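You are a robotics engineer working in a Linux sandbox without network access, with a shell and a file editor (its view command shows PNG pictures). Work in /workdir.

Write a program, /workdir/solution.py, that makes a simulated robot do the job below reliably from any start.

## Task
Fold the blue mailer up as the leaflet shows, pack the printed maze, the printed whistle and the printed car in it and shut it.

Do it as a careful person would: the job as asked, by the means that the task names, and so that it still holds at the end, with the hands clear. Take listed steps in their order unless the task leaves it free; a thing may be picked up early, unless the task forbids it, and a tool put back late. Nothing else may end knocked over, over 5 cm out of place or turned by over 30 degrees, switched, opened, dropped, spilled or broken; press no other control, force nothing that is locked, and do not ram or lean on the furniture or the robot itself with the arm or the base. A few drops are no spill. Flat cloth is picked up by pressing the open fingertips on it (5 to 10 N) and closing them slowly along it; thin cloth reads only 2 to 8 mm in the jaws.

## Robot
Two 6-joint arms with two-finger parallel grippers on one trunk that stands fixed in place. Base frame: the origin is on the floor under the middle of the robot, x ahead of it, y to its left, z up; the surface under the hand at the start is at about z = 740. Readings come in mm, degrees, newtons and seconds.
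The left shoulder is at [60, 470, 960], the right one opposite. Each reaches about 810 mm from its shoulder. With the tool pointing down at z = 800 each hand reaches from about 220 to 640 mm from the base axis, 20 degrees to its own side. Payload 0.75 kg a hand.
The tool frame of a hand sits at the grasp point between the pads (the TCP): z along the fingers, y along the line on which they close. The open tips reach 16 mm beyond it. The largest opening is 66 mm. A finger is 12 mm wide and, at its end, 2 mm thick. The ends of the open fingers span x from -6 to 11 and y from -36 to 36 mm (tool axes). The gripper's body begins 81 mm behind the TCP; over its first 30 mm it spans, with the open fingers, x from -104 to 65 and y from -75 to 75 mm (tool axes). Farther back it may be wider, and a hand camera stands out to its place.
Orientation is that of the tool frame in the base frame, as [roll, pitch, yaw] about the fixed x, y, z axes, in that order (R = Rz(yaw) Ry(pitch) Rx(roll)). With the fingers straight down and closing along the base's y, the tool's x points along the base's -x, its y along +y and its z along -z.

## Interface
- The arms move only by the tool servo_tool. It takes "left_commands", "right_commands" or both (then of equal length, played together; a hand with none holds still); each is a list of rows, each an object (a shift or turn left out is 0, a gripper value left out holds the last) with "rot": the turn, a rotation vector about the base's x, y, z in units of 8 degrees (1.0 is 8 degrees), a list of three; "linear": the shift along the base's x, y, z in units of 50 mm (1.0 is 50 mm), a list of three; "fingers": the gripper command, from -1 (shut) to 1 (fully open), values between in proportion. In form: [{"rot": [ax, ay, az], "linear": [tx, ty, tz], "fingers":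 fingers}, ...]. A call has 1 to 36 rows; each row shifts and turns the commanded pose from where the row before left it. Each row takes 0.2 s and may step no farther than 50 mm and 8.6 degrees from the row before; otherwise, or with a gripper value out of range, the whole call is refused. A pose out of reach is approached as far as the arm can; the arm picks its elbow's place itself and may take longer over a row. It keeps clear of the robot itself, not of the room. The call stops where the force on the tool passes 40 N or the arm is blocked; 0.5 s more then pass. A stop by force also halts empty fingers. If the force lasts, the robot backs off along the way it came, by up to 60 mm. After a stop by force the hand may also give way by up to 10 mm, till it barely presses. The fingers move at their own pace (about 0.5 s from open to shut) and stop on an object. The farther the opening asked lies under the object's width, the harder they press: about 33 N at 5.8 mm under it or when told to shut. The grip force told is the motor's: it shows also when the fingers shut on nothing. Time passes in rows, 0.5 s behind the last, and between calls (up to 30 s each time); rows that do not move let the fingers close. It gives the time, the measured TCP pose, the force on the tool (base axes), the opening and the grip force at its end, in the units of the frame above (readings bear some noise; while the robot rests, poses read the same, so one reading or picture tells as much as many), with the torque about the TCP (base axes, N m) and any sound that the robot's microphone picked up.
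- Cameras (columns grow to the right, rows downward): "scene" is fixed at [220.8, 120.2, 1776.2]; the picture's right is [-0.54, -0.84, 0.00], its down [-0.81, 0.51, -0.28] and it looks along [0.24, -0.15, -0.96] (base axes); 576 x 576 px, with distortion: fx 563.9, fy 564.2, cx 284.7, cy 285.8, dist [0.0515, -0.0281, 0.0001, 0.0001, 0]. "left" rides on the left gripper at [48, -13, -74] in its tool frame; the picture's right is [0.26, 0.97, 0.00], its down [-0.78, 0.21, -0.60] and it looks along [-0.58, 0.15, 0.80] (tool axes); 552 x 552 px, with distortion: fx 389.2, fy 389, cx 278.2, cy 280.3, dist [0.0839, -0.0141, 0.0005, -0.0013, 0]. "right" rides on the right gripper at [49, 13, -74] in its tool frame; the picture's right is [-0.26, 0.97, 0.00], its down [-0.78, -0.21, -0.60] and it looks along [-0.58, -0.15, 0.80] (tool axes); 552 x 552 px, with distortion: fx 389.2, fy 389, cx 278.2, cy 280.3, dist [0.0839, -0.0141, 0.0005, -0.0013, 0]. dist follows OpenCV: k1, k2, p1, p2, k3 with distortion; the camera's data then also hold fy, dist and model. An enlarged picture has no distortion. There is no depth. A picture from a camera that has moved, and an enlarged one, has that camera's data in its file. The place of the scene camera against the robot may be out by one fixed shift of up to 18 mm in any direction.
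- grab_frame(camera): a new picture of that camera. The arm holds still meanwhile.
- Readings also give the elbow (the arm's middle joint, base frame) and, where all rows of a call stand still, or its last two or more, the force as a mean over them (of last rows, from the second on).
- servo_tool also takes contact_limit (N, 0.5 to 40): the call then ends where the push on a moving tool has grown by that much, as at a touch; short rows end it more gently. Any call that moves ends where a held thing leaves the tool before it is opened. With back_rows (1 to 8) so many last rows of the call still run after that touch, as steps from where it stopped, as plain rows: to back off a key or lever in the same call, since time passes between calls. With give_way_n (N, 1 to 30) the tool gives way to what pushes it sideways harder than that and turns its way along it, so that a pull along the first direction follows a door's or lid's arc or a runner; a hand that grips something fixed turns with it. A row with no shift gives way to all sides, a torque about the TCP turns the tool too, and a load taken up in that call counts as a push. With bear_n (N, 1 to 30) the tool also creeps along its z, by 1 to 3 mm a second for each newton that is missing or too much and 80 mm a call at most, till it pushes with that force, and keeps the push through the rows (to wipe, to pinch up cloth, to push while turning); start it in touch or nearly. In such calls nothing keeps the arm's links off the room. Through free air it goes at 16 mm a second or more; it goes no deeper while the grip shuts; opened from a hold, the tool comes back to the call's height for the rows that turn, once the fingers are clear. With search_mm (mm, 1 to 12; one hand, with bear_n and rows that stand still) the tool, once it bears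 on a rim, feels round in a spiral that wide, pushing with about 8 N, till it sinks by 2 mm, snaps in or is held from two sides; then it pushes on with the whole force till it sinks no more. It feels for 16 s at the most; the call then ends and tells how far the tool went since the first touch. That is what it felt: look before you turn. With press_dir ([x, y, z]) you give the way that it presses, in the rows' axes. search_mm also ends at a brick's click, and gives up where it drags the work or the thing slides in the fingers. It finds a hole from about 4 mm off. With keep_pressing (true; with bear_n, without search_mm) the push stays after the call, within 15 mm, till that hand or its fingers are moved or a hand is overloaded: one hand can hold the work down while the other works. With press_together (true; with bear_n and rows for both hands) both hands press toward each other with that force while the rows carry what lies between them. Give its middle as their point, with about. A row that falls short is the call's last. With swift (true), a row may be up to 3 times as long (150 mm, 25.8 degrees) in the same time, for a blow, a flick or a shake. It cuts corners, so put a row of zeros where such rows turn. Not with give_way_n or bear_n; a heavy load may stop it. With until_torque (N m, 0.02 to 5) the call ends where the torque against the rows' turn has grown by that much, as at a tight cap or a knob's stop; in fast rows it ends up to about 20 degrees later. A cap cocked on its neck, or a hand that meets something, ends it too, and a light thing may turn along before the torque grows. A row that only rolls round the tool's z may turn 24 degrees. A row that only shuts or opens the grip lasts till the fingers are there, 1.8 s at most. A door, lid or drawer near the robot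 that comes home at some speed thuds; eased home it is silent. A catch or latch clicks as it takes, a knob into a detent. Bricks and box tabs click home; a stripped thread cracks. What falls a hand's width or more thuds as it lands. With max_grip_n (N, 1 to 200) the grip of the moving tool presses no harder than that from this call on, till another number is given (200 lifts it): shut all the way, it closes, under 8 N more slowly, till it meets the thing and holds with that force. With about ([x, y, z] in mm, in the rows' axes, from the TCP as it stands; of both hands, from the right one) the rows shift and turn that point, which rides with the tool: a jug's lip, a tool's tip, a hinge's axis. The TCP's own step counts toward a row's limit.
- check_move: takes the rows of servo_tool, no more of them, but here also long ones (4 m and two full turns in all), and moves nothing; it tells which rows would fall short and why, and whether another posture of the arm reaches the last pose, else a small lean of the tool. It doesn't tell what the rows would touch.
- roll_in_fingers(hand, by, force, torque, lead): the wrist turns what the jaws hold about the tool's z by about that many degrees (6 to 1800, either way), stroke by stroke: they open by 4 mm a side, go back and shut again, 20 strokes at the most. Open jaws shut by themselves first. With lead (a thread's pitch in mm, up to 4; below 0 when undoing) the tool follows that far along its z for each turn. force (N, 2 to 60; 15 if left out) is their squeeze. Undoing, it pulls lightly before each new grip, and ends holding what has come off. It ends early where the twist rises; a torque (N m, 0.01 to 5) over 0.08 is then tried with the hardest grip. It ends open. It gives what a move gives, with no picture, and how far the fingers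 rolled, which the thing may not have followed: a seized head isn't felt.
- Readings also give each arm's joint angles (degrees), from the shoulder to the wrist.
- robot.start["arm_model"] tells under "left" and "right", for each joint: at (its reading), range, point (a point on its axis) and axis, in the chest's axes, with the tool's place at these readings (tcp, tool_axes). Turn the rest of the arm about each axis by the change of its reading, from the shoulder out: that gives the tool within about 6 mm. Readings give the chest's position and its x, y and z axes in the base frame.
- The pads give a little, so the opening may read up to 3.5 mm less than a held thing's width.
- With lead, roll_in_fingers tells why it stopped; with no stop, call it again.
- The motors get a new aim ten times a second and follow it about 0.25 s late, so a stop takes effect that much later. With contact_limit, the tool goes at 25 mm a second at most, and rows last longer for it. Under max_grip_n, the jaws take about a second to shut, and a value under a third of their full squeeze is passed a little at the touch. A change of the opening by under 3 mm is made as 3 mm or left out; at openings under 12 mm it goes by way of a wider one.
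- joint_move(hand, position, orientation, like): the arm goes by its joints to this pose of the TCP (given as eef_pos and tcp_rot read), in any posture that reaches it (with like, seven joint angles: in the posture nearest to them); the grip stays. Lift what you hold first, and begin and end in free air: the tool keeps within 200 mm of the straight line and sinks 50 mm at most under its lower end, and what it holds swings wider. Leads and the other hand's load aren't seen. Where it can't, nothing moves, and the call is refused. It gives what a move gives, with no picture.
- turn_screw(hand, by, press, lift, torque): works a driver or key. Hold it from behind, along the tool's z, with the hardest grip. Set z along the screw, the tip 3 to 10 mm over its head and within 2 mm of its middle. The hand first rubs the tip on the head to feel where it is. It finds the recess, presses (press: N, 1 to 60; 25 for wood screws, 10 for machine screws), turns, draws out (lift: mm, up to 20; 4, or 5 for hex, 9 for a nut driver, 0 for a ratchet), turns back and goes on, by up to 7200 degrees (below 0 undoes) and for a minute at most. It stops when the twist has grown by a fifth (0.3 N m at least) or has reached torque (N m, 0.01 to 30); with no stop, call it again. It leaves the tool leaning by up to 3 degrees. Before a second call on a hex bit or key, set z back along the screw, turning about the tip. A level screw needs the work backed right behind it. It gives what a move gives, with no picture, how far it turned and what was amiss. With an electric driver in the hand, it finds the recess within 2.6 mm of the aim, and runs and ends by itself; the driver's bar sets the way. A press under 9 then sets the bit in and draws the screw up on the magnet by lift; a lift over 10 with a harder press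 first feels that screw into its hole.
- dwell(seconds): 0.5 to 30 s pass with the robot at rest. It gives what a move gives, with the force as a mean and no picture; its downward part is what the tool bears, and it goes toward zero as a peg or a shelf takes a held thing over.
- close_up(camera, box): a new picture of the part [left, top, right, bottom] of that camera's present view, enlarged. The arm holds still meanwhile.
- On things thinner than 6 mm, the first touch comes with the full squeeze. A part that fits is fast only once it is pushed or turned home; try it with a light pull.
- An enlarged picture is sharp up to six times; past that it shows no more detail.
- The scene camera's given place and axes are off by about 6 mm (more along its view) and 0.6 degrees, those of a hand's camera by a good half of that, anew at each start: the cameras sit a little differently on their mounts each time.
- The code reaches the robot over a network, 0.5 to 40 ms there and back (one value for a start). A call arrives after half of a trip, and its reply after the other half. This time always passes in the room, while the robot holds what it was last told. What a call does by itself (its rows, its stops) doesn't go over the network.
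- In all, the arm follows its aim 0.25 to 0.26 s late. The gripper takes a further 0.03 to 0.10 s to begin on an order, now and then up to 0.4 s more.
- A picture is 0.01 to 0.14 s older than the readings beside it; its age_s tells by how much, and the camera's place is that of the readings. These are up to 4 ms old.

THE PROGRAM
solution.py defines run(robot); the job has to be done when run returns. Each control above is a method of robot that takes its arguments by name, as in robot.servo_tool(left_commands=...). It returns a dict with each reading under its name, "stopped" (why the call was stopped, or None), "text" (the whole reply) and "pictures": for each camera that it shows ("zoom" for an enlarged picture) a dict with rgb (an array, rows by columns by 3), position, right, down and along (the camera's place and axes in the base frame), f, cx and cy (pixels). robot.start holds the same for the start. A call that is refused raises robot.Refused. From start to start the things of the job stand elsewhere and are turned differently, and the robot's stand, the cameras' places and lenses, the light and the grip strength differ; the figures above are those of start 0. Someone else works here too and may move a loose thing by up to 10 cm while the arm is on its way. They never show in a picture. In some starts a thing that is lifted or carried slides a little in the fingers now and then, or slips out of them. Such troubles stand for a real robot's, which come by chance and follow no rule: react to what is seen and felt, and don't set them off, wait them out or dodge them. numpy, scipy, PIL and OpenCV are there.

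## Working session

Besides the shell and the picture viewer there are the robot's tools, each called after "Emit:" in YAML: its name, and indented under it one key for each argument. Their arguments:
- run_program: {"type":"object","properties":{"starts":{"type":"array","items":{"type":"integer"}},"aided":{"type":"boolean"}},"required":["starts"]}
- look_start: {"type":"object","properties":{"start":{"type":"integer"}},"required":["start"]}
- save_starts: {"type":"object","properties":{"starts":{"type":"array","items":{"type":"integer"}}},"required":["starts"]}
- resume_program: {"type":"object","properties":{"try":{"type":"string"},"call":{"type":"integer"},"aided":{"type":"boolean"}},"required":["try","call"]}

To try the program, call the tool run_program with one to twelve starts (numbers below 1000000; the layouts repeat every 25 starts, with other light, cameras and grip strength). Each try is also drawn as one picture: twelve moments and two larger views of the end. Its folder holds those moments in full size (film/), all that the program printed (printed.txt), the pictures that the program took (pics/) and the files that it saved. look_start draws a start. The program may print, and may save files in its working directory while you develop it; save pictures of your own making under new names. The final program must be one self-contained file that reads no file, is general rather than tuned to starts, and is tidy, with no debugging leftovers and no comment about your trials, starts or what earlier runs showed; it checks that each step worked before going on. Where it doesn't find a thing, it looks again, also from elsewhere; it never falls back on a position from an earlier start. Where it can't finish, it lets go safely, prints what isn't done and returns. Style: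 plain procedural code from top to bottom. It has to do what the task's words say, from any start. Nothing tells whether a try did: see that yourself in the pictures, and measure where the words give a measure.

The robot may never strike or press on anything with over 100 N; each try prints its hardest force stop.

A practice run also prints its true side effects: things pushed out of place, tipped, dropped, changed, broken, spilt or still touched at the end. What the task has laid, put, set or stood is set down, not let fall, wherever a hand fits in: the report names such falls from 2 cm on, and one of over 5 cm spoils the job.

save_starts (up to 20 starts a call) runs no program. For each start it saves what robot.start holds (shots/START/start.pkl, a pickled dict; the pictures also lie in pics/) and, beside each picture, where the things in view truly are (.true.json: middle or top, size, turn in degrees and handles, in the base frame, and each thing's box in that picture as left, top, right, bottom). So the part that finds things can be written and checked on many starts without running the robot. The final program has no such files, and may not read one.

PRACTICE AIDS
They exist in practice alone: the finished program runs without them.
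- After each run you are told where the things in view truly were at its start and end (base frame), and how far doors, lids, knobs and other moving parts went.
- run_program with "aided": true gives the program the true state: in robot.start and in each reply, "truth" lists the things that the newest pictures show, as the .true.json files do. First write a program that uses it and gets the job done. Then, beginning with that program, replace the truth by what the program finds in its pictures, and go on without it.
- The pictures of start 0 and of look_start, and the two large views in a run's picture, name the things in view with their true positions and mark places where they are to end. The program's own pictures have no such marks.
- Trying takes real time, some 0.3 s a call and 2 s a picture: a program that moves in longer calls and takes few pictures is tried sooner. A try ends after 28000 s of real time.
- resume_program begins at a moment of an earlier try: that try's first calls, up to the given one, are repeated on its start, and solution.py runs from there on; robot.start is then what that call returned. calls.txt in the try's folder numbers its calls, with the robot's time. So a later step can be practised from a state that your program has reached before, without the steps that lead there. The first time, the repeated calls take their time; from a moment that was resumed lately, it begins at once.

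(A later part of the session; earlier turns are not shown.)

```bash
cd /workdir && cat src/3_vision.py
```

```text
# ---------------------------------------------------------------- seeing the mailer

def camera_pose(picture):
    return pose(np.stack([picture['right'], picture['down'], picture['along']], 1), picture['position'])


def make_view(picture, camera):
    """A picture with its camera's pose, its tone (0 on wood, 1 on blue card) and a mask of the grey robot."""
    rgb = cv2.GaussianBlur(picture['rgb'].astype(np.float32), (0, 0), 0.7)
    blueness = (rgb[..., 2] - rgb[..., 0]) / (rgb[..., 2] + rgb[..., 0] + 12)
    card = np.median(np.r_[blueness[blueness > 0.15], [0.35] * 500])
    wood = np.median(np.r_[blueness[(blueness < -0.18) & (rgb[..., 0] > 90)], [-0.33] * 500])
    tone = np.clip((blueness - wood) / (card - wood), 0, 1)
    grey = ((tone > 0.17) & (tone < 0.62)).astype(np.uint8)
    robot = cv2.dilate(cv2.morphologyEx(grey, cv2.MORPH_OPEN, np.ones((9, 9))), np.ones((7, 7)))
    lens = np.array([[picture['f'], 0, picture['cx']], [0, picture.get('fy', picture['f']), picture['cy']], [0, 0, 1]])
    return SimpleNamespace(rgb=rgb, tone=tone, robot=robot, camera=camera, lens=lens,
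                           dist=np.array(picture.get('dist', np.zeros(5)), float))


def hand_view(hand):
    picture = call('grab_frame', camera=hand)['pictures'][hand]
    q = inverse(hand, read_pose(hand))
    view = make_view(picture, forward(hand, q + S.offsets[hand] - S.slack[hand] * S.drift[hand]) @ S.mount[hand])
    view.q, view.drift = q, S.drift[hand]
    return view


def scene_view():
    picture = call('grab_frame', camera='scene')['pictures']['scene']
    return make_view(picture, camera_pose(picture))


def project(view, points, camera=None):
    camera = view.camera if camera is None else camera
    local = (points - camera[:3, 3]) @ camera[:3, :3]
    xy = local[..., :2] / np.maximum(local[..., 2:], 1)
    square = np.minimum((xy ** 2).sum(-1, keepdims=True), 2)
    xy = xy * (1 + view.dist[0] * square + view.dist[1] * square ** 2) + (
        2 * xy * (xy @ view.dist[[3, 2]])[..., None] + square * view.dist[[3, 2]])
    return xy * view.lens.diagonal()[:2] + view.lens[:2, 2]


def sample(image, pixels, outside=0):
    return map_coordinates(image, [pixels[..., 1], pixels[..., 0]], order=1, cval=outside)


def distance_to_card(eye, points, frames):
    """How far from the eye the rays through the points first meet card."""
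    origin = np.einsum('kj,kji->ki', eye - frames[:, :3, 3], frames[:, :3, :3])[:, None]
    rays = unit(points - eye) @ frames[:, :3, :3]
    length = -origin[..., 2] / (rays[..., 2] + 1e-9)
    met = (panel_at(origin + length[..., None] * rays) == np.arange(len(frames))[:, None]) & (length > 0)
    return np.where(met, length, np.inf).min(0, initial=np.inf)


def visible_edges(view, frames, names=NAMES):
    """Where the picture should turn from blue to not blue: at the outline and beside the brown cut edges."""
    chosen = np.isin(EDGE_PANEL, [NAMES.index(name) for name in names])
    owner, eye = EDGE_PANEL[chosen], view.camera[:3, 3]
    middle = place_points(frames, owner, EDGE_POINT[chosen])
    outward = place_points(frames, owner, EDGE_NORMAL[chosen], True)
    to_eye, face = unit(eye - middle), frames[owner, :3, 2]
    side = np.sign((face * to_eye).sum(1))[:, None]
    across = np.cross(np.cross(face, outward), to_eye)
    weight, facing = norm(across, axis=1), (outward * to_eye).sum(1)
    across = unit(across) * np.sign((across * (outward * abs((face * to_eye).sum(1))[:, None]
                                               - side * face * facing[:, None])).sum(1))[:, None]
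    near, far = middle + side * face * CARD / 2, middle - side * face * CARD / 2
    stripe = EDGE_CUT[chosen] & (facing > 0.35 * weight)
    inside = distance_to_card(eye, near - 2.5 * across, frames)
    beyond = distance_to_card(eye, np.where(facing[:, None] > 0, far, near) + 3 * across, frames)
    reach = norm(eye - middle, axis=1)
    seen = (inside > reach - 4) & ((middle - eye) @ view.camera[:3, 2] > 40) & (weight > 0.3)
    use = np.r_[seen & np.isfinite(inside) & (stripe | np.isinf(beyond)),
                seen & stripe & np.isfinite(beyond) & (beyond > reach + 4)]
    points, across = np.r_[near, far][use], np.r_[across, -across][use]
    pixels = project(view, points)
    along = project(view, points + np.cross(across, unit(eye - points))) - pixels
    normals = unit(along[:, ::-1] * [1, -1])
    normals *= np.sign(((project(view, points + across) - pixels) * normals).sum(1))[:, None]
    local = np.r_[EDGE_POINT[chosen] + side * Z * CARD / 2, EDGE_POINT[chosen] - side * Z * CARD / 2][use]
    return SimpleNamespace(owner=np.r_[owner, owner][use], local=local, points=points, pixels=pixels,
                           normals=normals, weight=np.r_[weight, weight][use])


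def edge_match(view, pixels, normals, slack):
    """For each expected edge, 1 if one is there within slack pixels, 0 if not; and whether it is in plain view."""
    blurred = view.__dict__.setdefault('blurred', {})
    if slack not in blurred:
        disc = cv2.getStructuringElement(cv2.MORPH_ELLIPSE, (2 * slack - 1, 2 * slack - 1))
        blue = np.clip((view.tone - 0.5) / 0.3, 0, 1)
        blurred[slack] = [cv2.GaussianBlur(image, (0, 0), slack / 3) for image in (blue, 1 - cv2.erode(blue, disc))]
    blue, not_blue = blurred[slack]
    in_view = sample(view.robot, pixels, 1) == 0
    return sample(blue, pixels - slack * normals) * sample(not_blue, pixels) * in_view, in_view


def edge_score(view, edges, slack, pixels=None):
    match, in_view = edge_match(view, edges.pixels if pixels is None else pixels, edges.normals, slack)
    return (match - 0.25 * in_view) @ edges.weight


def slack_pixels(view, box, millimetres):
    return int(np.ceil(1 + millimetres * view.lens[0, 0] / norm(view.camera[:3, 3] - box[:3, 3])))


def search_place(views, box, angles, names, span, twist, step):
    """The box pose, up to span mm and twist degrees from the given one, whose edges fit the pictures best."""
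    shifts = np.mgrid[-span:span + 1:step, -span:span + 1:step, 0:1].reshape(3, -1).T
    yaws = np.arange(-twist, twist + 0.1, step / 3)
    scores = np.zeros((len(yaws), len(shifts)))
    for view in views:
        edges = visible_edges(view, panel_frames(box, angles), names)
        every = slice(None, None, 1 + len(edges.points) * scores.size // 4000000)
        edges = SimpleNamespace(**{key: value[every] for key, value in vars(edges).items()})
        for row, yaw in zip(scores, yaws):
            points = (edges.points - box[:3, 3]) @ turn(yaw * Z).T + box[:3, 3]
            row += edge_score(view, edges, slack_pixels(view, box, 0.8 * step), project(view, points + shifts[:, None]))
    row, column = np.unravel_index(scores.argmax(), scores.shape)
    return shift(shifts[column]) @ box @ flat_pose(0, 0, yaws[row], 0)


def search_angle(views, box, angles, name, low, high):
    """The fold angle between low and high whose edges fit the pictures best."""
    values = np.arange(low, high + 0.1, 1.5 if name in ('back', 'lid') else 2.5)
    scores = [sum(edge_score(view, visible_edges(view, frames), slack_pixels(view, box, 2.5)) for view in views)
              for frames in (panel_frames(box, {**angles, name: value}) for value in values)]
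    return values[np.argmax(scores - 0.02 * abs(values - angles[name]))]


def locate_edges(image, pixels, normals, reach):
    """The steepest fall of the image along each normal: where it is and how steep."""
    steps = np.arange(-reach - 1, reach + 1.01, 0.25)
    profile = sample(image, pixels[:, None] + steps[:, None] * normals[:, None], np.nan)
    fall = np.nan_to_num(profile[:, :-8] - profile[:, 8:])
    best = (fall * (1 - 0.3 * (steps[4:-4] / reach) ** 2)).argmax(1)
    inner = (best > 0) & (best < fall.shape[1] - 1)
    return pixels + steps[best + 4, None] * normals, fall[np.arange(len(best)), best] * inner


def measured_edges(view, frames, reach):
    """The expected edges that the picture shows, with the pixels at which it shows them."""
    edges = visible_edges(view, frames)
    edges.pixels, fall = locate_edges(view.tone, edges.pixels, edges.normals, reach)
    good = (fall > 0.22) & (sample(view.robot, edges.pixels, 1) == 0) & (
        sample(view.tone, edges.pixels - 2 * edges.normals) > 0.7)
    return SimpleNamespace(**{key: value[good] for key, value in vars(edges).items()})


def edge_errors(view, edges, points, camera=None):
    return ((project(view, points, camera) - edges.pixels) * edges.normals).sum(1) * edges.weight


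def refine(views, box, angles):
    """Fit the box pose and all fold angles to the edges; each camera may be a little out of place."""
    first = np.array([angles[name] for name in NAMES[1:]])
    spread = np.r_[4, 4, 1.5, np.where(abs(first) < 4, 1.0, 3.0), [0.3] * 3 * len(views)]

    def state(x):
        return box @ flat_pose(*x[:3], 0), dict(zip(NAMES[1:], first + x[3:len(NAMES) + 2]))

    def errors(x):
        frames = panel_frames(*state(x))
        return np.concatenate([edge_errors(view, edges, place_points(frames, edges.owner, edges.local) + misplaced)
                               for view, edges, misplaced in zip(views, found, x[len(NAMES) + 2:].reshape(-1, 3))])

    x = np.zeros(len(spread))
    for reach in (8, 5, 3):
        found = [measured_edges(view, panel_frames(*state(x)), reach) for view in views]
        x = least_squares(lambda x: np.r_[soften(errors(x), reach / 4) / 2, x / spread], x, max_nfev=8).x
    return state(x)


def soften(errors, scale):
    """Errors whose squares grow only slowly beyond scale, so that stray edges count little."""
    return np.sign(errors) * scale * np.sqrt(np.log1p((errors / scale) ** 2))


def fit_quality(views, box, angles, names=NAMES):
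    """The share of the expected edges that the pictures show, and how many were expected."""
    shown = expected = 0
    for view in views:
        edges = visible_edges(view, panel_frames(box, angles), names)
        match, in_view = edge_match(view, edges.pixels, edges.normals, slack_pixels(view, box, 2))
        shown, expected = shown + (match > 0.3).sum(), expected + in_view.sum()
    return shown / (expected + 5), expected


def track(views, ranges):
    """Update the box pose and the fold angles. ranges: panels that may have moved much, and between which angles."""
    moved = [n for name in ranges for n in carried_by(name)]
    steady = [name for name in NAMES if name not in moved]
    for searches in ([(12, 4, 3)], [(120, 32, 8), (9, 4, 3)]):
        box, angles = S.box, dict(S.angles)
        for search in searches:
            box = search_place(views, box, angles, steady, *search)
        for name, (low, high) in ranges.items():
            angles[name] = search_angle(views, box, angles, name, low, high)
        box, angles = refine(views, box, angles)
        share, expected = fit_quality(views, box, angles)
        if share > 0.6 and expected > 30:
            S.box, S.angles = box, angles
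            return True
    return False


def view_pose(hand, target, leaning, distance):
    """The hand pose from which its camera sees the target above the fingers."""
    rotation = tilt(hand, *leaning)
    sight = apply(S.mount[hand], distance * unit([0, -0.22, 1]))
    return pose(rotation, target - rotation @ sight)


WATCH = [(10, 0, 225), (35, 10, 200), (20, 20, 150), (60, 5, 85), (35, 5, 90), (70, 10, 140), (45, 20, 45), (15, 25, 0)]


def information(hand, tips, states, other_arm):
    """What a picture from this pose would tell about the small changes between the first state and the others."""
    view = SimpleNamespace(**{**vars(S.bare_view[hand]), 'camera': tips @ S.mount[hand]})
    edges = visible_edges(view, states[0])
    free = (sample(view.robot, edges.pixels, 1) == 0) & (cKDTree(project(view, other_arm)).query(edges.pixels)[0] > 20)
    slopes = np.array([edge_errors(view, edges, place_points(frames, edges.owner, edges.local)) * free
                       for frames in states[1:]])
    return slopes @ slopes.T


def choose_views(hand, names, distance):
    """The two hand poses that best show where the mailer is and how far the named panels are folded."""
    frames, tree, other = panel_frames(S.box, S.angles), obstacles(hand), OTHER[hand]
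    states = [frames] + [panel_frames(S.box @ flat_pose(*change, 0), S.angles) for change in (U, V, Z / 2)] + [
        panel_frames(S.box, {**S.angles, name: S.angles[name] + 2}) for name in names]
    other_arm = arm_cloud(other, S.goal[other], opening(other))[::4]
    middle = apply(S.box, [0, 30 * SIDE[hand], 30])
    targets = [middle] + [(middle + 3 * apply(frames[NAMES.index(name)], np.r_[PANELS[name][3].mean(0), 0])) / 4
                          for name in names[:2]]
    options = []
    for target in targets:
        for leaning in WATCH:
            for aside in (0, 40, 80, 130):
                tips = view_pose(hand, target + aside * SIDE[hand] * V, leaning, distance)
                if reachable(hand, tips, 6) and clearance(hand, tips, OPEN, tree) > 28:
                    options.append((tips, leaning, information(hand, tips, states, other_arm)))
                    break
    known = np.eye(len(states) - 1) / 10
    pairs = [(np.trace(inv(known + a[2] + b[2])) * (1 + gap(a[0], b[0])[1] / 200), a[0], b[0])
             for a in options for b in options if a[1] < b[1]]
    if not pairs:
        raise Setback('no view of the mailer')
    return sorted(min(pairs, key=lambda pair: pair[0])[1:], key=lambda tips: gap(S.goal[hand], tips)[1])


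def look(hand, ranges=None):
    """See how the mailer stands, with one hand's camera from two places; if in doubt, look from elsewhere too."""
    views = []
    for distance in (300, 400):
        for tips in choose_views(hand, list(ranges or {}), distance):
            fly_out(hand, tips, OPEN)
            views.append(hand_view(hand))
        if track(views, ranges or {}):
            return
    raise Setback('the mailer is not where it was')


# ---------------------------------------------------------------- calibration on the flat blank

FINGER_LINES = np.array([[(8.5, 1.1, -0.1), (14.5, 14.4, -30.1)], [(6.1, -0.1, -1.6), (-4.9, 0.1, -2.5)],
                         [(-0.5, -0.25, -0.3), (-11.1, 2.7, -30.3)]])  # the outline of a finger near its tip
FINGER_INWARD = np.array([(-1, 0, 0), (0, 1, -1), (1, 1, 0)])
CALIBRATION_VIEWS = [((0, 0, 180), 330), ((25, -15, 235), 250), ((45, 5, 170), 240), ((15, 15, 120), 330),
                     ((50, 0, 90), 260), ((30, 30, 45), 330), ((35, 15, 10), 260), ((10, 20, -10), 240)]


def find_blank():
    """Find the flat blank in the scene picture; failing that, from above with the hands too."""
    views = [scene_view()]
    for hand in (None, 'right', 'left'):
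        if hand:
            jump(hand, view_pose(hand, np.array([340, 40 * SIDE[hand] - 60, TABLE]), (10, 0, 200), 480))
            views.append(hand_view(hand))
            jump(hand, rest_pose(hand))
        for view in views:
            for yaw in (0, -40, 40):
                box = search_place([view], flat_pose(310, -100, yaw), S.angles, NAMES, 180, 24, 9)
                box = search_place([view], box, S.angles, NAMES, 9, 4, 3)
                fit = locate_camera(view, box)
                if fit and fit.share > 0.75 and fit.count > 150:
                    return box
    raise GiveUp('the flat mailer was not found')


def locate_camera(view, box):
    """The camera's pose in the frame of the flat blank and its weight, or None if too little of the blank shows."""
    given, frames = view.camera, panel_frames(box, S.angles)
    x = np.zeros(6)
    for reach in (14, 8, 5, 3):
        edges = measured_edges(view, frames, reach)
        result = least_squares(lambda x: np.r_[
            soften(edge_errors(view, edges, edges.points, given @ small_pose(x)), reach / 4), x[:3] / 25, x[3:] / 6], x)
        x = result.x
        view.camera = given @ small_pose(x)
    share, expected = fit_quality([view], box, S.angles)
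    found, view.camera = view.camera, given
    if share < 0.6 or expected < 40:
        return None
    spread = inv(result.jac.T @ result.jac) + np.diag([0.5] * 3 + [0.07] * 3) ** 2
    return SimpleNamespace(camera=inv(box) @ found, weight=np.linalg.cholesky(inv(spread)).T,
                           share=share, count=len(edges.points))


def finger_edges(views, mount):
    """Points on the outline of the open fingers, and where the pictures show them."""
    view, colour = views[0], np.mean([abs(view.rgb[..., 2] - view.rgb[..., 0]) for view in views], 0)
    shares = np.linspace(0.15, 0.85, 8)[:, None, None]
    points = (FINGER_LINES[:, 0] + shares * (FINGER_LINES[:, 1] - FINGER_LINES[:, 0])).reshape(-1, 3) + OPEN / 2 * V
    points, along, inward = (np.r_[rows, rows * [1, -1, 1]] for rows in (
        points, np.tile(FINGER_LINES[:, 1] - FINGER_LINES[:, 0], (8, 1)), np.tile(FINGER_INWARD, (8, 1))))
    pixels = project(view, points, mount)
    normals = unit((project(view, points + along / 100, mount) - pixels)[:, ::-1] * [1, -1])
    normals *= np.sign(((project(view, points + inward / 10, mount) - pixels) * normals).sum(1))[:, None]
    pixels, fall = locate_edges(colour, pixels, normals, 14)
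    return SimpleNamespace(points=points, pixels=pixels, normals=normals, weight=1.0 * (fall > 8))


def solve_calibration(sightings):
    """Joint offsets, joint slack, camera mounts and the blank's pose that explain all sightings together."""
    spread = np.r_[np.tile([3] * 6 + [0.03, 0.03, 0.08, 0.08, 0.08, 0.25] + [3.5, 3.5, 5, 0.4, 0.4, 0.4], 2), 20, 20, 3]
    given, box, fingers = S.given_mount, S.box, {}

    def errors(x):
        rows = [x / spread]
        to_box = inv(box @ flat_pose(*x[36:], 0))
        for hand, values in zip(SIDE, x[:36].reshape(2, 18)):
            mount = given[hand] @ small_pose(values[12:])
            for view, fit in sightings[hand]:
                error = inv(fit.camera) @ to_box @ forward(hand, view.q + values[:6] - values[6:12] * view.drift) @ mount
                rows.append(soften(fit.weight @ np.r_[error[:3, 3], turn_vector(error[:3, :3])], 3))
            if fingers:
                rows.append(soften(edge_errors(sightings[hand][0][0], fingers[hand], fingers[hand].points, mount), 2) / 3)
        return np.concatenate(rows)

    x = np.zeros(len(spread))
    for _ in range(3):
        x = least_squares(errors, x, x_scale=spread, max_nfev=25).x
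        misfit = np.mean(abs(errors(x)[len(x):]))
        for hand, values in zip(SIDE, x[:36].reshape(2, 18)):
            S.offsets[hand], S.slack[hand], S.mount[hand] = values[:6], values[6:12], given[hand] @ small_pose(values[12:])
            fingers[hand] = finger_edges([view for view, _ in sightings[hand]], S.mount[hand])
    S.box = box @ flat_pose(*x[36:], 0)
    return misfit


def sight_blank(hand, leaning, distance):
    """One calibration picture, from as near to the wanted place as the arm gets."""
    middle, tree = apply(S.box, 50 * U), obstacles(hand)
    for aside, ahead in sorted(((aside, ahead) for aside in range(40, 200, 20) for ahead in (0, 40, 80)), key=sum):
        tips = view_pose(hand, middle + [ahead, aside * SIDE[hand], 0], leaning, distance)
        if reachable(hand, tips, 8) and clearance(hand, tips, OPEN, tree) >= 40:
            fly(hand, tips, OPEN)
            view = hand_view(hand)
            box = search_place([view], S.box, S.angles, NAMES, 60, 12, 6)
            fit = locate_camera(view, box)
            return [(view, fit)] if fit else []
    return []


def calibrate():
    """The arms' readings are degrees off; find by how much from pictures of the blank, whose shape is known."""
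    for wanted in (7, 6, 5, 5):
        S.box, sightings = find_blank(), {}
        for hand in SIDE:
            sightings[hand] = [sighting for view in CALIBRATION_VIEWS for sighting in sight_blank(hand, *view)]
            park(hand)
        fewest = min(len(found) for found in sightings.values())
        if fewest >= 3 and is_at(find_blank(), 10, 3):
            misfit = solve_calibration(sightings)
            for hand, found in sightings.items():
                S.goal[hand], view = true_pose(hand), found[0][0]
                S.bare_view[hand] = SimpleNamespace(lens=view.lens, dist=view.dist,
                                                    robot=np.min([view.robot for view, _ in found], 0))
            if fewest >= wanted and misfit < 1.2:
                return
    raise GiveUp('the arms could not be calibrated')
```

```bash
cd /workdir && cat src/4_fold.py
```

```text
# ---------------------------------------------------------------- holding and sliding the mailer

# Where a hand presses the mailer on the table: place, leaning, jaws, force. The open ones straddle the front wall.
HOLDS = {
    'lid': ((190, 68, CARD), (36, 5, 90), 0, 20),
    'floor': ((-28, 45, CARD), (28, 0, 90), 0, 18),
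    'inner wall': ((0, 205, CARD), (15, 0, 180), 0, 15),
    'mid floor': ((0, 22, CARD), (32, 5, -20), 0, 23),
    'outer wall': ((30, 150, CARD), (30, 0, 180), 0, 24),
    'tray': ((-62, 45, CARD), (8, -5, 102), OPEN, 24),
    'under tuck': ((-74, 20, CARD), (8, -1, 90), OPEN, 22),
    'wall top': ((0, 86.5, HEIGHT + CARD), (80, 0, -90), OPEN, 12),  # with the fingers' sides: a tip would dig in
}
MOST_FORCE = 33  # the reading includes the joints' friction, and the robot stops at 40
LID_JAWS = 44


def in_base(hand, direction):
    """A direction in a hand's own box coordinates, in the base frame."""
    return S.box[:3, :3] @ np.multiply(direction, [1, SIDE[hand], 1])


def touching(tips, width):
    """The pose raised so that the lowest corner of the fingertips is at the height their middle had."""
    return up(tips, 5.5 * abs(tips[2, 0]) + (width / 2 + 1) * abs(tips[2, 1]))


def settle(hand, direction):
    """Take the place where the hand came to rest along a direction as its goal; return how far short that is."""
    short = np.clip(held_back(hand, direction), -5, 16)
    S.goal[hand] = shift(-short * direction) @ S.goal[hand]
    return short


def bear(hand, force):
    """Push down with a force, or as near to it as the reading allows."""
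    stay(hand, push=-0.7 * force * Z)
    spare = MOST_FORCE - norm(S.reading[hand + '_ft_force'])
    stay(hand, push=-min(force, 0.7 * force + spare / 1.3) * Z)


def bear_down(hand, tips, force):
    go(hand, [up(tips, 10)])
    go(hand, [tips], 4)
    stay(hand, push=-10 * Z)
    settle(hand, -Z)
    bear(hand, force)


def let_go():
    if S.holder:
        hand = S.holder
        retreat(hand)
        park(hand)


def hold(hand, name):
    """Press the mailer down with one hand, and see with the other that it has stayed where it was."""
    if (S.holder, S.hold) == (hand, name):
        return
    if S.holder == hand:
        retreat(hand)
    let_go()
    park(OTHER[hand])
    place, leaning, width, force = HOLDS[name]
    tips = touching(at(hand, place, leaning), width)
    entry = [up(tips, 80)]
    if name == 'under tuck':
        entry.insert(0, shift(in_base(hand, (-26, 0, 25))) @ entry[0])
    fly(hand, entry[0], width)
    S.holder, S.hold = hand, name
    go(hand, entry)
    bear_down(hand, tips, force)
    if true_pose(hand)[2, 3] < tips[2, 3] - 9:
        raise Setback('the fingers have slipped off the mailer')
    before = S.box
    look(OTHER[hand])
    if not is_at(before, 12, 4):
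        raise Setback('the mailer has moved')


def is_at(goal, distance=8, angle=2.5):
    return all(np.less(gap(S.box, goal), (distance, angle)))


def drag_way(hand, spots, goal):
    """Fingertip poses that take one of the spots along as the mailer slides to the goal."""
    for out in (20, 35):
        for u, w in spots:
            way = [touching(pose(tilt(hand, out, 0, 180), apply(blend(S.box, goal, share), [u, SIDE[hand] * w, CARD])), 0)
                   for share in np.linspace(0, 1, 9)]
            if all(reachable(hand, up(tips, height), 6) and 252 < tips[0, 3] < 520 for tips in way for height in (0, 60)):
                return way
    return None


def drag(goal, spots):
    """Slide the mailer toward the goal with a fingertip of each hand pressed on it."""
    let_go()
    for share in (1, 0.5, 0.25):
        ways = {hand: drag_way(hand, spots, blend(S.box, goal, share)) for hand in SIDE}
        if all(ways.values()) and all(a[1, 3] - b[1, 3] > 135 for a, b in zip(ways['left'], ways['right'])):
            break
    else:
        raise Setback('no spots to drag the mailer by')
    for hand, way in ways.items():
        fly(hand, up(way[0], 60), 0)
    pushes = {}
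    for hand, way in ways.items():
        bear_down(hand, way[0], 7)
        ways[hand] = straight_way(S.goal[hand], [up(tips, S.goal[hand][2, 3] - tips[2, 3]) for tips in way[1:]], 8)
        pushes[hand] = -7 * Z + 5 * unit(way[-1][:3, 3] - way[0][:3, 3])
    S.box = blend(S.box, goal, share)
    for hand in SIDE:
        S.trail[hand] = [up(S.goal[hand], 60)]
    play(ways, pushes=pushes)
    play({hand: straight_way(S.goal[hand], [up(S.goal[hand], 8), up(S.goal[hand], 60)], 12) for hand in SIDE})
    for hand in SIDE:
        S.trail[hand] = []
    park('left')


def pull(goal):
    """Slide the mailer to the goal by its standing front wall."""
    let_go()
    park('left')
    start, tips = S.box, S.box @ panel_frame('front') @ pose(axes(U + 0.2 * V, -V), [-WALL_U - HEIGHT + 16, -42, 0])
    fly('right', back(tips, 60), 40)
    go('right', [tips], 10)
    stay('right', 4, jaws=0)
    S.box = goal
    go('right', [blend(start, goal, share) @ inv(start) @ tips for share in np.linspace(0, 1, 7)[1:]], 8)
    stay('right', 3, jaws=40)
    go('right', [back(S.goal['right'], 60)])


def slide(goal):
    if S.angles['front'] > 70:
        pull(goal)
    else:
        on_lid = [(90, 115), (180, 100), (90, 70)] if S.angles['back'] < 5 else []
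        drag(goal, on_lid + [(-10, 140), (-10, 200)])
    look('right')


# ---------------------------------------------------------------- the folds
# A crease keeps about 0.6 of the angle that it is bent to, so each fold goes well past its aim and waits there.

def pry(hand, hinge, outward, length, leaning, top, force):
    """Tip a flap up off the table by pushing a fingertip on its cut edge; the other hand leans against the push.

    Too light a push lets the tip slip and too hard a one shifts the mailer, so further goes try both ways.
    """
    force *= (1, 1.2, 0.8)[S.goes[hand, hinge] % 3]
    S.goes[hand, hinge] += 1
    outward, root = in_base(hand, outward), at(hand, hinge, leaning)

    def edge(radius, angle=0, height=0):
        return finger_at(shift(radius * (cos(angle) * outward + sin(angle) * Z) + height * Z) @ root, outward)

    def toward_hinge(tips):
        return force * unit(root[:3, 3] - finger_at(tips, -outward)[:3, 3])

    fly(hand, edge(length + 8, 0, 45), OPEN)
    go(hand, [edge(length + 7, 0, 8)], 12)
    go(hand, [edge(length + 7)], 3)
    stay(hand, push=-5 * Z)
    root, length = up(root, settle(hand, -Z)), length - 2
    holder, weight = S.holder, S.push[S.holder]
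    play({hand: straight_way(S.goal[hand], [edge(length)] * 3, 2), holder: [S.goal[holder]]},
         pushes={hand: lambda tips: -force * outward * np.clip(1 - gap(tips, edge(length))[0] / 8, 0, 0.7) - Z,
                 holder: weight + 0.6 * force * outward})
    rising = np.r_[sweep(0, 4, 0.6), sweep(4, top, 5.5)]  # slowly at first, until the tip has slid up to the edge
    go(hand, [edge(length, angle) for angle in rising], 9, push=toward_hinge)
    dwell(6)
    play({hand: [edge(length + 3, top)], holder: [S.goal[holder]]}, pushes={holder: weight})
    go(hand, [edge(length + 17, top), edge(length + 30, top, 30)], 8)


def pry_wing():
    hold('left', 'lid')
    pry('right', (195, WING_W, 0), V, 56.5, (8, 0, 180), 42, 10)
    S.angles['right wing'] = 17


def behind_lid(angle, w, radius=130, slope=25, offset=0):
    """The open right hand from the side, its lower finger on the outer face of the back wall and lid."""
    def along(a):
        return cos(a) * U + sin(a) * Z

    rolled = min(angle, 92)
    z = cos(slope) * V - sin(slope) * Z
    y = unit(along(rolled + 90) - z * (along(rolled + 90) @ z))
    x = np.cross(y, z) * -np.sign(np.cross(y, z) @ along(rolled))
    finger = np.array([WALL_U, -w, CARD / 2]) + radius * along(angle) + (offset - 2) * along(angle + 90)
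    return S.box @ pose(axes(z, x), finger + OPEN / 2 * y)


def lift_lid():
    """Reach under the raised wing and bend the back wall half way up, so that the lid clears the leaflet."""
    hold('left', 'floor')
    fly('right', behind_lid(0, 165, slope=33, offset=50), OPEN)
    go('right', [behind_lid(0, 160, slope=33, offset=10)], 12)
    go('right', [behind_lid(angle, w, slope=slope, offset=offset) for angle, w, slope, offset in (
        (0, 135, 33, 8), (0, 115, 33, 7), (4, 105, 33, 0), (8, 95, 33, -3), (14, 85, 28, -6))], 4)
    go('right', [behind_lid(angle, 75) for angle in sweep(14, 90, 5)], 10)
    dwell(15)
    go('right', [behind_lid(angle, 75) for angle in (75, 60, 45)] + [behind_lid(43, 180)], 12)
    S.angles['back'] = 45


def next_peak(name, first, aim):
    """How far to bend a crease: first at the first go, and then farther by what it has stayed short of the aim."""
    S.peaks[name] = first if name not in S.peaks else S.peaks[name] + np.clip((aim - S.angles[name]) / 0.9, 0, 6)
    return S.peaks[name]


def fold_back():
    hold('left', 'inner wall')
    start, peak = S.angles['back'] - 8, next_peak('back', 148, 88)

    def place(angle, w=72):
        return behind_lid(angle, w, np.interp(angle, [50, 100], [130, 88]))

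    fly('right', up(place(start, 190), 50), OPEN)
    go('right', [place(start, 180), place(start)], 12)
    go('right', [place(angle) for angle in sweep(start, peak, 5)], 12)
    dwell(25)
    go('right', [behind_lid(angle, 74, 88) for angle in sweep(peak, 82, 14)] + [behind_lid(82, 190, 88)], 12)
    S.angles['back'] = 88


def pry_front():
    hold('left', 'mid floor')
    pry('right', (-WALL_U, 22, 0), -U, HEIGHT, (15, 7, 90), 42, 8)
    S.angles['front'] = 15


def before_front(angle, w, yaw, width, steepest, away=0):
    """The right hand astride the front wall, its near finger on the outer face just under the edge."""
    lean = np.interp(angle, [30, 100], [10, steepest])
    along, inward = -cos(angle) * U + sin(angle) * Z, sin(angle) * U + cos(angle) * Z
    overlap = -sin(lean + 6) * U + cos(lean + 6) * Z if angle < 84 - lean else along
    finger = np.array([-WALL_U - away, w, CARD / 2]) + HEIGHT * along - CARD / 2 * inward - 14 * overlap
    tips = pose(turn(-lean * V) @ tilt('right', 0, 0, yaw), [finger[0], -w, max(finger[2], 6)])
    return S.box @ finger_at(tips, -U, width)


def bend_front(peak, seconds, rest, **grip):
    start = S.angles['front']
    fly('right', up(before_front(start, away=12, **grip), 55), grip['width'])
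    go('right', [before_front(start, away=12, **grip)], 10)
    for first, last in ((start, (start + peak) / 2), ((start + peak) / 2, peak)):
        inward = in_base('right', (sin((first + last) / 2), 0, cos((first + last) / 2)))
        go('right', [before_front(angle, **grip) for angle in sweep(first, last, 5)], 6, push=2.5 * inward)
    if peak > 135:
        stay('right', push=-10 * Z)  # the ears now lie on the side walls and have to give
    dwell(seconds)
    go('right', [before_front(angle, **grip) for angle in sweep(peak, rest - 11, 6)], 8)
    go('right', [up(before_front(rest - 13, **grip), 55)], 12)
    S.angles['front'] = rest


def lift_front():
    hold('left', 'mid floor')
    bend_front(90, 1, 43, w=52, yaw=90, width=OPEN, steepest=15)


def fold_front():
    hold('left', 'outer wall')
    bend_front(next_peak('front', 150, 89), 25, 88, w=20, yaw=109, width=40, steepest=25)


def fold_ear(hand, end):
    """Sweep an ear in with the shut fingers, low down so that its wall is not tipped back."""
    hold(OTHER[hand], 'outer wall' if hand == 'right' else 'tray')
    name, e = f'{hand} {end} ear', 1 if end == 'back' else -1

    def place(angle, height, away=0):
        if end == 'back':
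            leaning = (50, np.interp(angle, [20, 130], [-10, 10]), np.interp(angle, [100, 135], [20, 0]))
        else:
            leaning = (50, np.interp(angle, [110, 150], [10, 3]), 160)
        along, outward = np.array([-e * sin(angle), cos(angle), 0]), np.array([e * cos(angle), sin(angle), 0])
        return at(hand, np.array([e * WALL_U, EAR_W, height]) + 43 * along + (5 + away) * outward, leaning)

    start, peak = S.angles[name] - 6, min(next_peak(name, 148, 88), 156)
    fly(hand, up(back(place(start, 19, 12), 70), 10), 0)
    go(hand, [place(start, 19, 12)], 12)
    go(hand, [place(angle, np.interp(angle, [60, 148], [19, 17])) for angle in sweep(start, peak, 11)], 6)
    dwell(15)
    go(hand, [place(angle, 17) for angle in sweep(peak, 82, 16)], 8)
    go(hand, [back(place(82, 19, 3), 90)])
    S.angles[name] = 88


def straighten(end):
    """Nudge the front or back wall upright again; folding its ears leaves it leaning out."""
    hold('right', 'tray')
    if end == 'back':
        start, finish = (at('left', (u, 118, 125), (75, -10, 110)) for u in (108, 56))
    else:
        start, finish = (at('left', (u, 62, 45), (10, 20, 150)) for u in (-86, -62))
    fly('left', back(start, 50), 0)
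    go('left', [start], 12)
    go('left', [finish], 8 if end == 'back' else 4)
    go('left', [blend(finish, start, 0.6), back(blend(finish, start, 0.6), 60)], 12)
    S.angles[end] = 88


def flatten_wing(hand):
    """Bend a lid wing back out of the way of the side wall that has to pass it."""
    hold(OTHER[hand], 'tray')
    name = hand + ' wing'
    peak = S.peaks['flat wing'] = S.peaks.get('flat wing', -21) - 6

    def place(angle, away=0):
        point = apply(panel_frame(name, {name: angle}), [LID_U + 55, SIDE[hand] * (WING_W + 44), 5 + away])
        return at(hand, point * [1, SIDE[hand], 1], (75, 15, 110))

    start = place(S.angles[name], 15)
    fly(hand, back(start, 50), 0)
    go(hand, [start], 12)
    go(hand, [place(angle) for angle in sweep(S.angles[name], peak, 8)], 6)
    dwell(8)
    go(hand, [place(0, 12), back(place(0, 12), 60)], 10)
    S.angles[name] = 0


def pry_side(hand):
    hold(OTHER[hand], 'tray')
    pry(hand, (-18, WALL_W + 65.2, 0), V, 70.9, (8, 0, 180), 36, 9)
    S.angles[hand + ' inner'] = 14


def lift_side(hand):
    """Slide the lower finger under the raised inner wall to the outer wall, and bend that half way up."""
    hold(OTHER[hand], 'tray')

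    def hook(w, z, slope=35):
        return finger_at(at(hand, (-10, WALL_W + w, z), (90 - slope, 0, 180)), -Z)

    def lifting(angle):
        return hook(57 * cos(angle) + 2.5 * sin(angle), CARD / 2 + 57 * sin(angle) - 2.5 * cos(angle),
                    np.interp(angle, [18, 90], [35, 50]))

    fly(hand, hook(170, 45, 45), OPEN)
    go(hand, [hook(155, 12)], 8)
    go(hand, [hook(w, z) for w, z in ((142, 7), (125, 6), (95, 8), (80, 10), (68, 14), (58, 18))], 4)
    for first, last in ((20, 55), (55, 90)):
        inward = in_base(hand, (0, -sin((first + last) / 2), cos((first + last) / 2)))
        go(hand, [lifting(angle) for angle in sweep(first, last, 5)], 6, push=2 * inward)
    dwell(15)
    go(hand, [lifting(angle) for angle in sweep(90, 48, 6)], 8)
    go(hand, [back(lifting(48), 90)])
    S.angles[hand + ' outer'] = 50


def roll_side(hand):
    """Push the side up and curl its inner wall over the ears with the inner finger, then pinch the double wall."""
    hold(OTHER[hand], 'tray')
    inward = in_base(hand, -V)

    def inner_finger(w, z, out, width=OPEN):
        yaw = -np.interp(w, [0, 70], [0, 19])
        return finger_at(at(hand, (-10, WALL_W + w, z), (out, 0, yaw)), inward, width)

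    def curling(angle, radius, offset=0):
        return offset - 3 - radius * sin(angle), 66.7 + radius * cos(angle)

    def astride(angle):
        out, yaw, below = (np.interp(angle, [50, 90], ends) for ends in ([27, 8], [-28, 0], [7, 18]))
        place = (-10, WALL_W + HEIGHT * cos(angle) + 3, HEIGHT * sin(angle) - below)
        return finger_at(at(hand, place, (out, 0, yaw)), -inward, 54)

    if S.angles[hand + ' top'] > 30:  # curled once already: take it between the fingers where it has sprung back to
        start = S.angles[hand + ' outer'] - 7
        fly(hand, back(astride(start), 80), 54)
        go(hand, [astride(start)], 10)
        go(hand, [astride(angle) for angle in sweep(start, 90, 5)], 6)
    else:
        fly(hand, inner_finger(105, 130, 8), OPEN)
        go(hand, [inner_finger(100, 88, 10)], 12)
        go(hand, [inner_finger(w, z, 12) for w, z in ((78, 86), (50, 87), (25, 88), (0, 88))]
           + [inner_finger(*curling(angle, radius), 12 - angle / 22)  # close to the upper crease, so that it gives first
              for angle, radius in ((20, 22), (40, 22), (60, 22), (75, 24), (90, 34))], 5)
    S.angles.update({hand + ' outer': 52, hand + ' top': 54, hand + ' inner': 35})  # as it would spring back
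    way_out(hand, over_side(hand))
    for angle, width in ((105, 56), (120, 50), (135, 42), (150, 32)):
        go(hand, [inner_finger(*curling(angle, 48, -2), 8, width)], 4, width)
    if any(pinch_side(hand, force) for force in (13, 13, 18, 10)):
        S.angles.update({hand + ' outer': 90, hand + ' top': 82, hand + ' inner': 98})
        seat_tabs(hand)
    else:
        stay(hand, 3, jaws=OPEN, max_grip_n=200)
        go(hand, [over_side(hand)])


def over_side(hand):
    return at(hand, (-10, 90, 127), (0, 0, 0))


def pinch_side(hand, force):
    """Pinch the double wall lightly and draw the hand up: that lifts the tabs over the floor to their slots."""
    def pinching(width, z):
        return at(hand, (-10, 90 - (width - 9) / 2, z), (width / 6, 0, 0))

    go(hand, [pinching(30, 15)], 5, 30)
    go(hand, [pinching(22, 15)] * 3, 5, 0, max_grip_n=force)
    go(hand, [pinching(19, 21), pinching(9, 34)], 2)
    stay(hand)
    return opening(hand) < 12


def seat_tabs(hand):
    """Push the pinching fingers down the double wall: that draws the tabs into their slots."""
    way_out(hand, over_side(hand))
    settle(hand, Z)
    clicks = S.clicks
    for grip, force in ((22, 20), (30, 25)):
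        if S.clicks < clicks + 2:
            stay(hand, 3, jaws=0, max_grip_n=grip)
            go(hand, [up(S.goal[hand], -3)], 2, push=-8 * Z)
            bear(hand, force)
            settle(hand, Z)
    stay(hand)
    stay(hand, 3, jaws=33, max_grip_n=200)
    go(hand, [over_side(hand)])


def latch_side(hand):
    """Press the back of a finger on the top of a double wall so that its tabs go right home."""
    hold(OTHER[hand], 'tray')
    if S.goes[hand, 'latch']:  # pressing alone has not done it
        fly(hand, over_side(hand), 33)
        go(hand, [at(hand, (-10, 90, 30), (1.5, 0, 0))], 12)
        seat_tabs(hand)
    tips = at(hand, (-10, 76, HEIGHT + 6), (61, 5, 5))
    fly(hand, up(tips, 45), 0)
    bear_down(hand, tips, 18)
    S.goes[hand, 'latch'] += 1
    retreat(hand)


def fold_tuck():
    """Pinch the tuck flap from the side and roll the hand."""
    hold('left', 'under tuck')

    def grip(angle):
        return S.box @ panel_frame('tuck', {'tuck': angle}) @ pose(axes(V, U), [TUCK_U + 38, -57, 0])

    start, peak = S.angles['tuck'], min(next_peak('tuck', 115, 62), 125)
    fly('right', back(grip(start), 60), 40)
    go('right', [grip(start)], 10)
    stay('right', 4, jaws=0)
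    go('right', [grip(angle) for angle in sweep(start, peak, 6)], 25)
    dwell(3)
    go('right', [grip(angle) for angle in sweep(peak, 0.55 * peak, 6)], 25)
    stay('right', 3, jaws=40)
    go('right', [back(grip(0.55 * peak), 60)])
    S.angles['tuck'] = 0.55 * peak


def fold_wing(hand):
    hold(OTHER[hand], 'under tuck')
    name = hand + ' wing'

    def place(angle, away=0):
        point = apply(panel_frame(name, {name: angle}), [LID_U + 50, SIDE[hand] * (WING_W + 44), -5 - away])
        return at(hand, point * [1, SIDE[hand], 1], (70, np.interp(angle, [0, 160], [10, 25]), 0))

    start, peak = S.angles[name] - 15, min(next_peak(name, 160, 94), 168)
    fly(hand, back(place(start, 5), 70), 0)
    go(hand, [place(start, 5)], 12)
    go(hand, [place(angle) for angle in sweep(start, peak, 8)], 7)
    dwell(15)
    go(hand, [place(angle) for angle in sweep(peak, 85, 12)], 9)
    go(hand, [back(place(85), 70)])
    S.angles[name] = 94


def over_lid(angle, radius, near, finger):
    """The right hand with its near or far finger at an angle and radius from the lid's hinge."""
    hinge = apply(panel_frame('back'), LID_U * U)
    tips = at('right', hinge + radius * np.array([-sin(angle), 0, cos(angle)]), (15, near, 96))
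    return finger_at(tips, in_base('right', finger * U), LID_JAWS)


def close_lid():
    """Take the corner of lid and tuck between the fingers, which keeps the tuck bent, and swing it into the box."""
    hold('left', 'wall top')

    def guiding(angle):
        return over_lid(angle, 107, np.interp(angle, [21, 87], [0, 25]), -1)

    start = S.angles['back'] + S.angles['lid'] - 67
    fly('right', shift(in_base('right', (0, 18, 65))) @ guiding(start), LID_JAWS)
    go('right', [up(guiding(start), 30)], 12)
    go('right', [guiding(start)] + [guiding(angle) for angle in sweep(start, 86, 4.5)], 5,
       push=in_base('right', (1, 0, -3)))
    press_lid(71)


def reseat_lid():
    hold('left', 'wall top')
    start = min(S.angles['back'] + S.angles['lid'] - 94, 84)
    fly('right', up(pressing_lid(start), 45), LID_JAWS)
    go('right', [pressing_lid(start)], 8)
    press_lid(start)


def pressing_lid(angle):
    return over_lid(angle - 1.5, np.interp(angle, [70, 80, 90], [72, 84, 88]), np.interp(angle, [70, 90], [24, 5]), 1)


def press_lid(start):
    go('right', [pressing_lid(angle) for angle in sweep(start, 90, 3)], 4, push=-3 * Z)
    stay('right', push=-7 * Z)
    S.angles.update(lid=91, tuck=88)
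    way_out('left', up(back(S.goal['left'], 40), 50))
    let_go()  # those fingertips may be in a wing's way
    dwell(20)
    go('right', [up(pressing_lid(90), 70)], 8)
```

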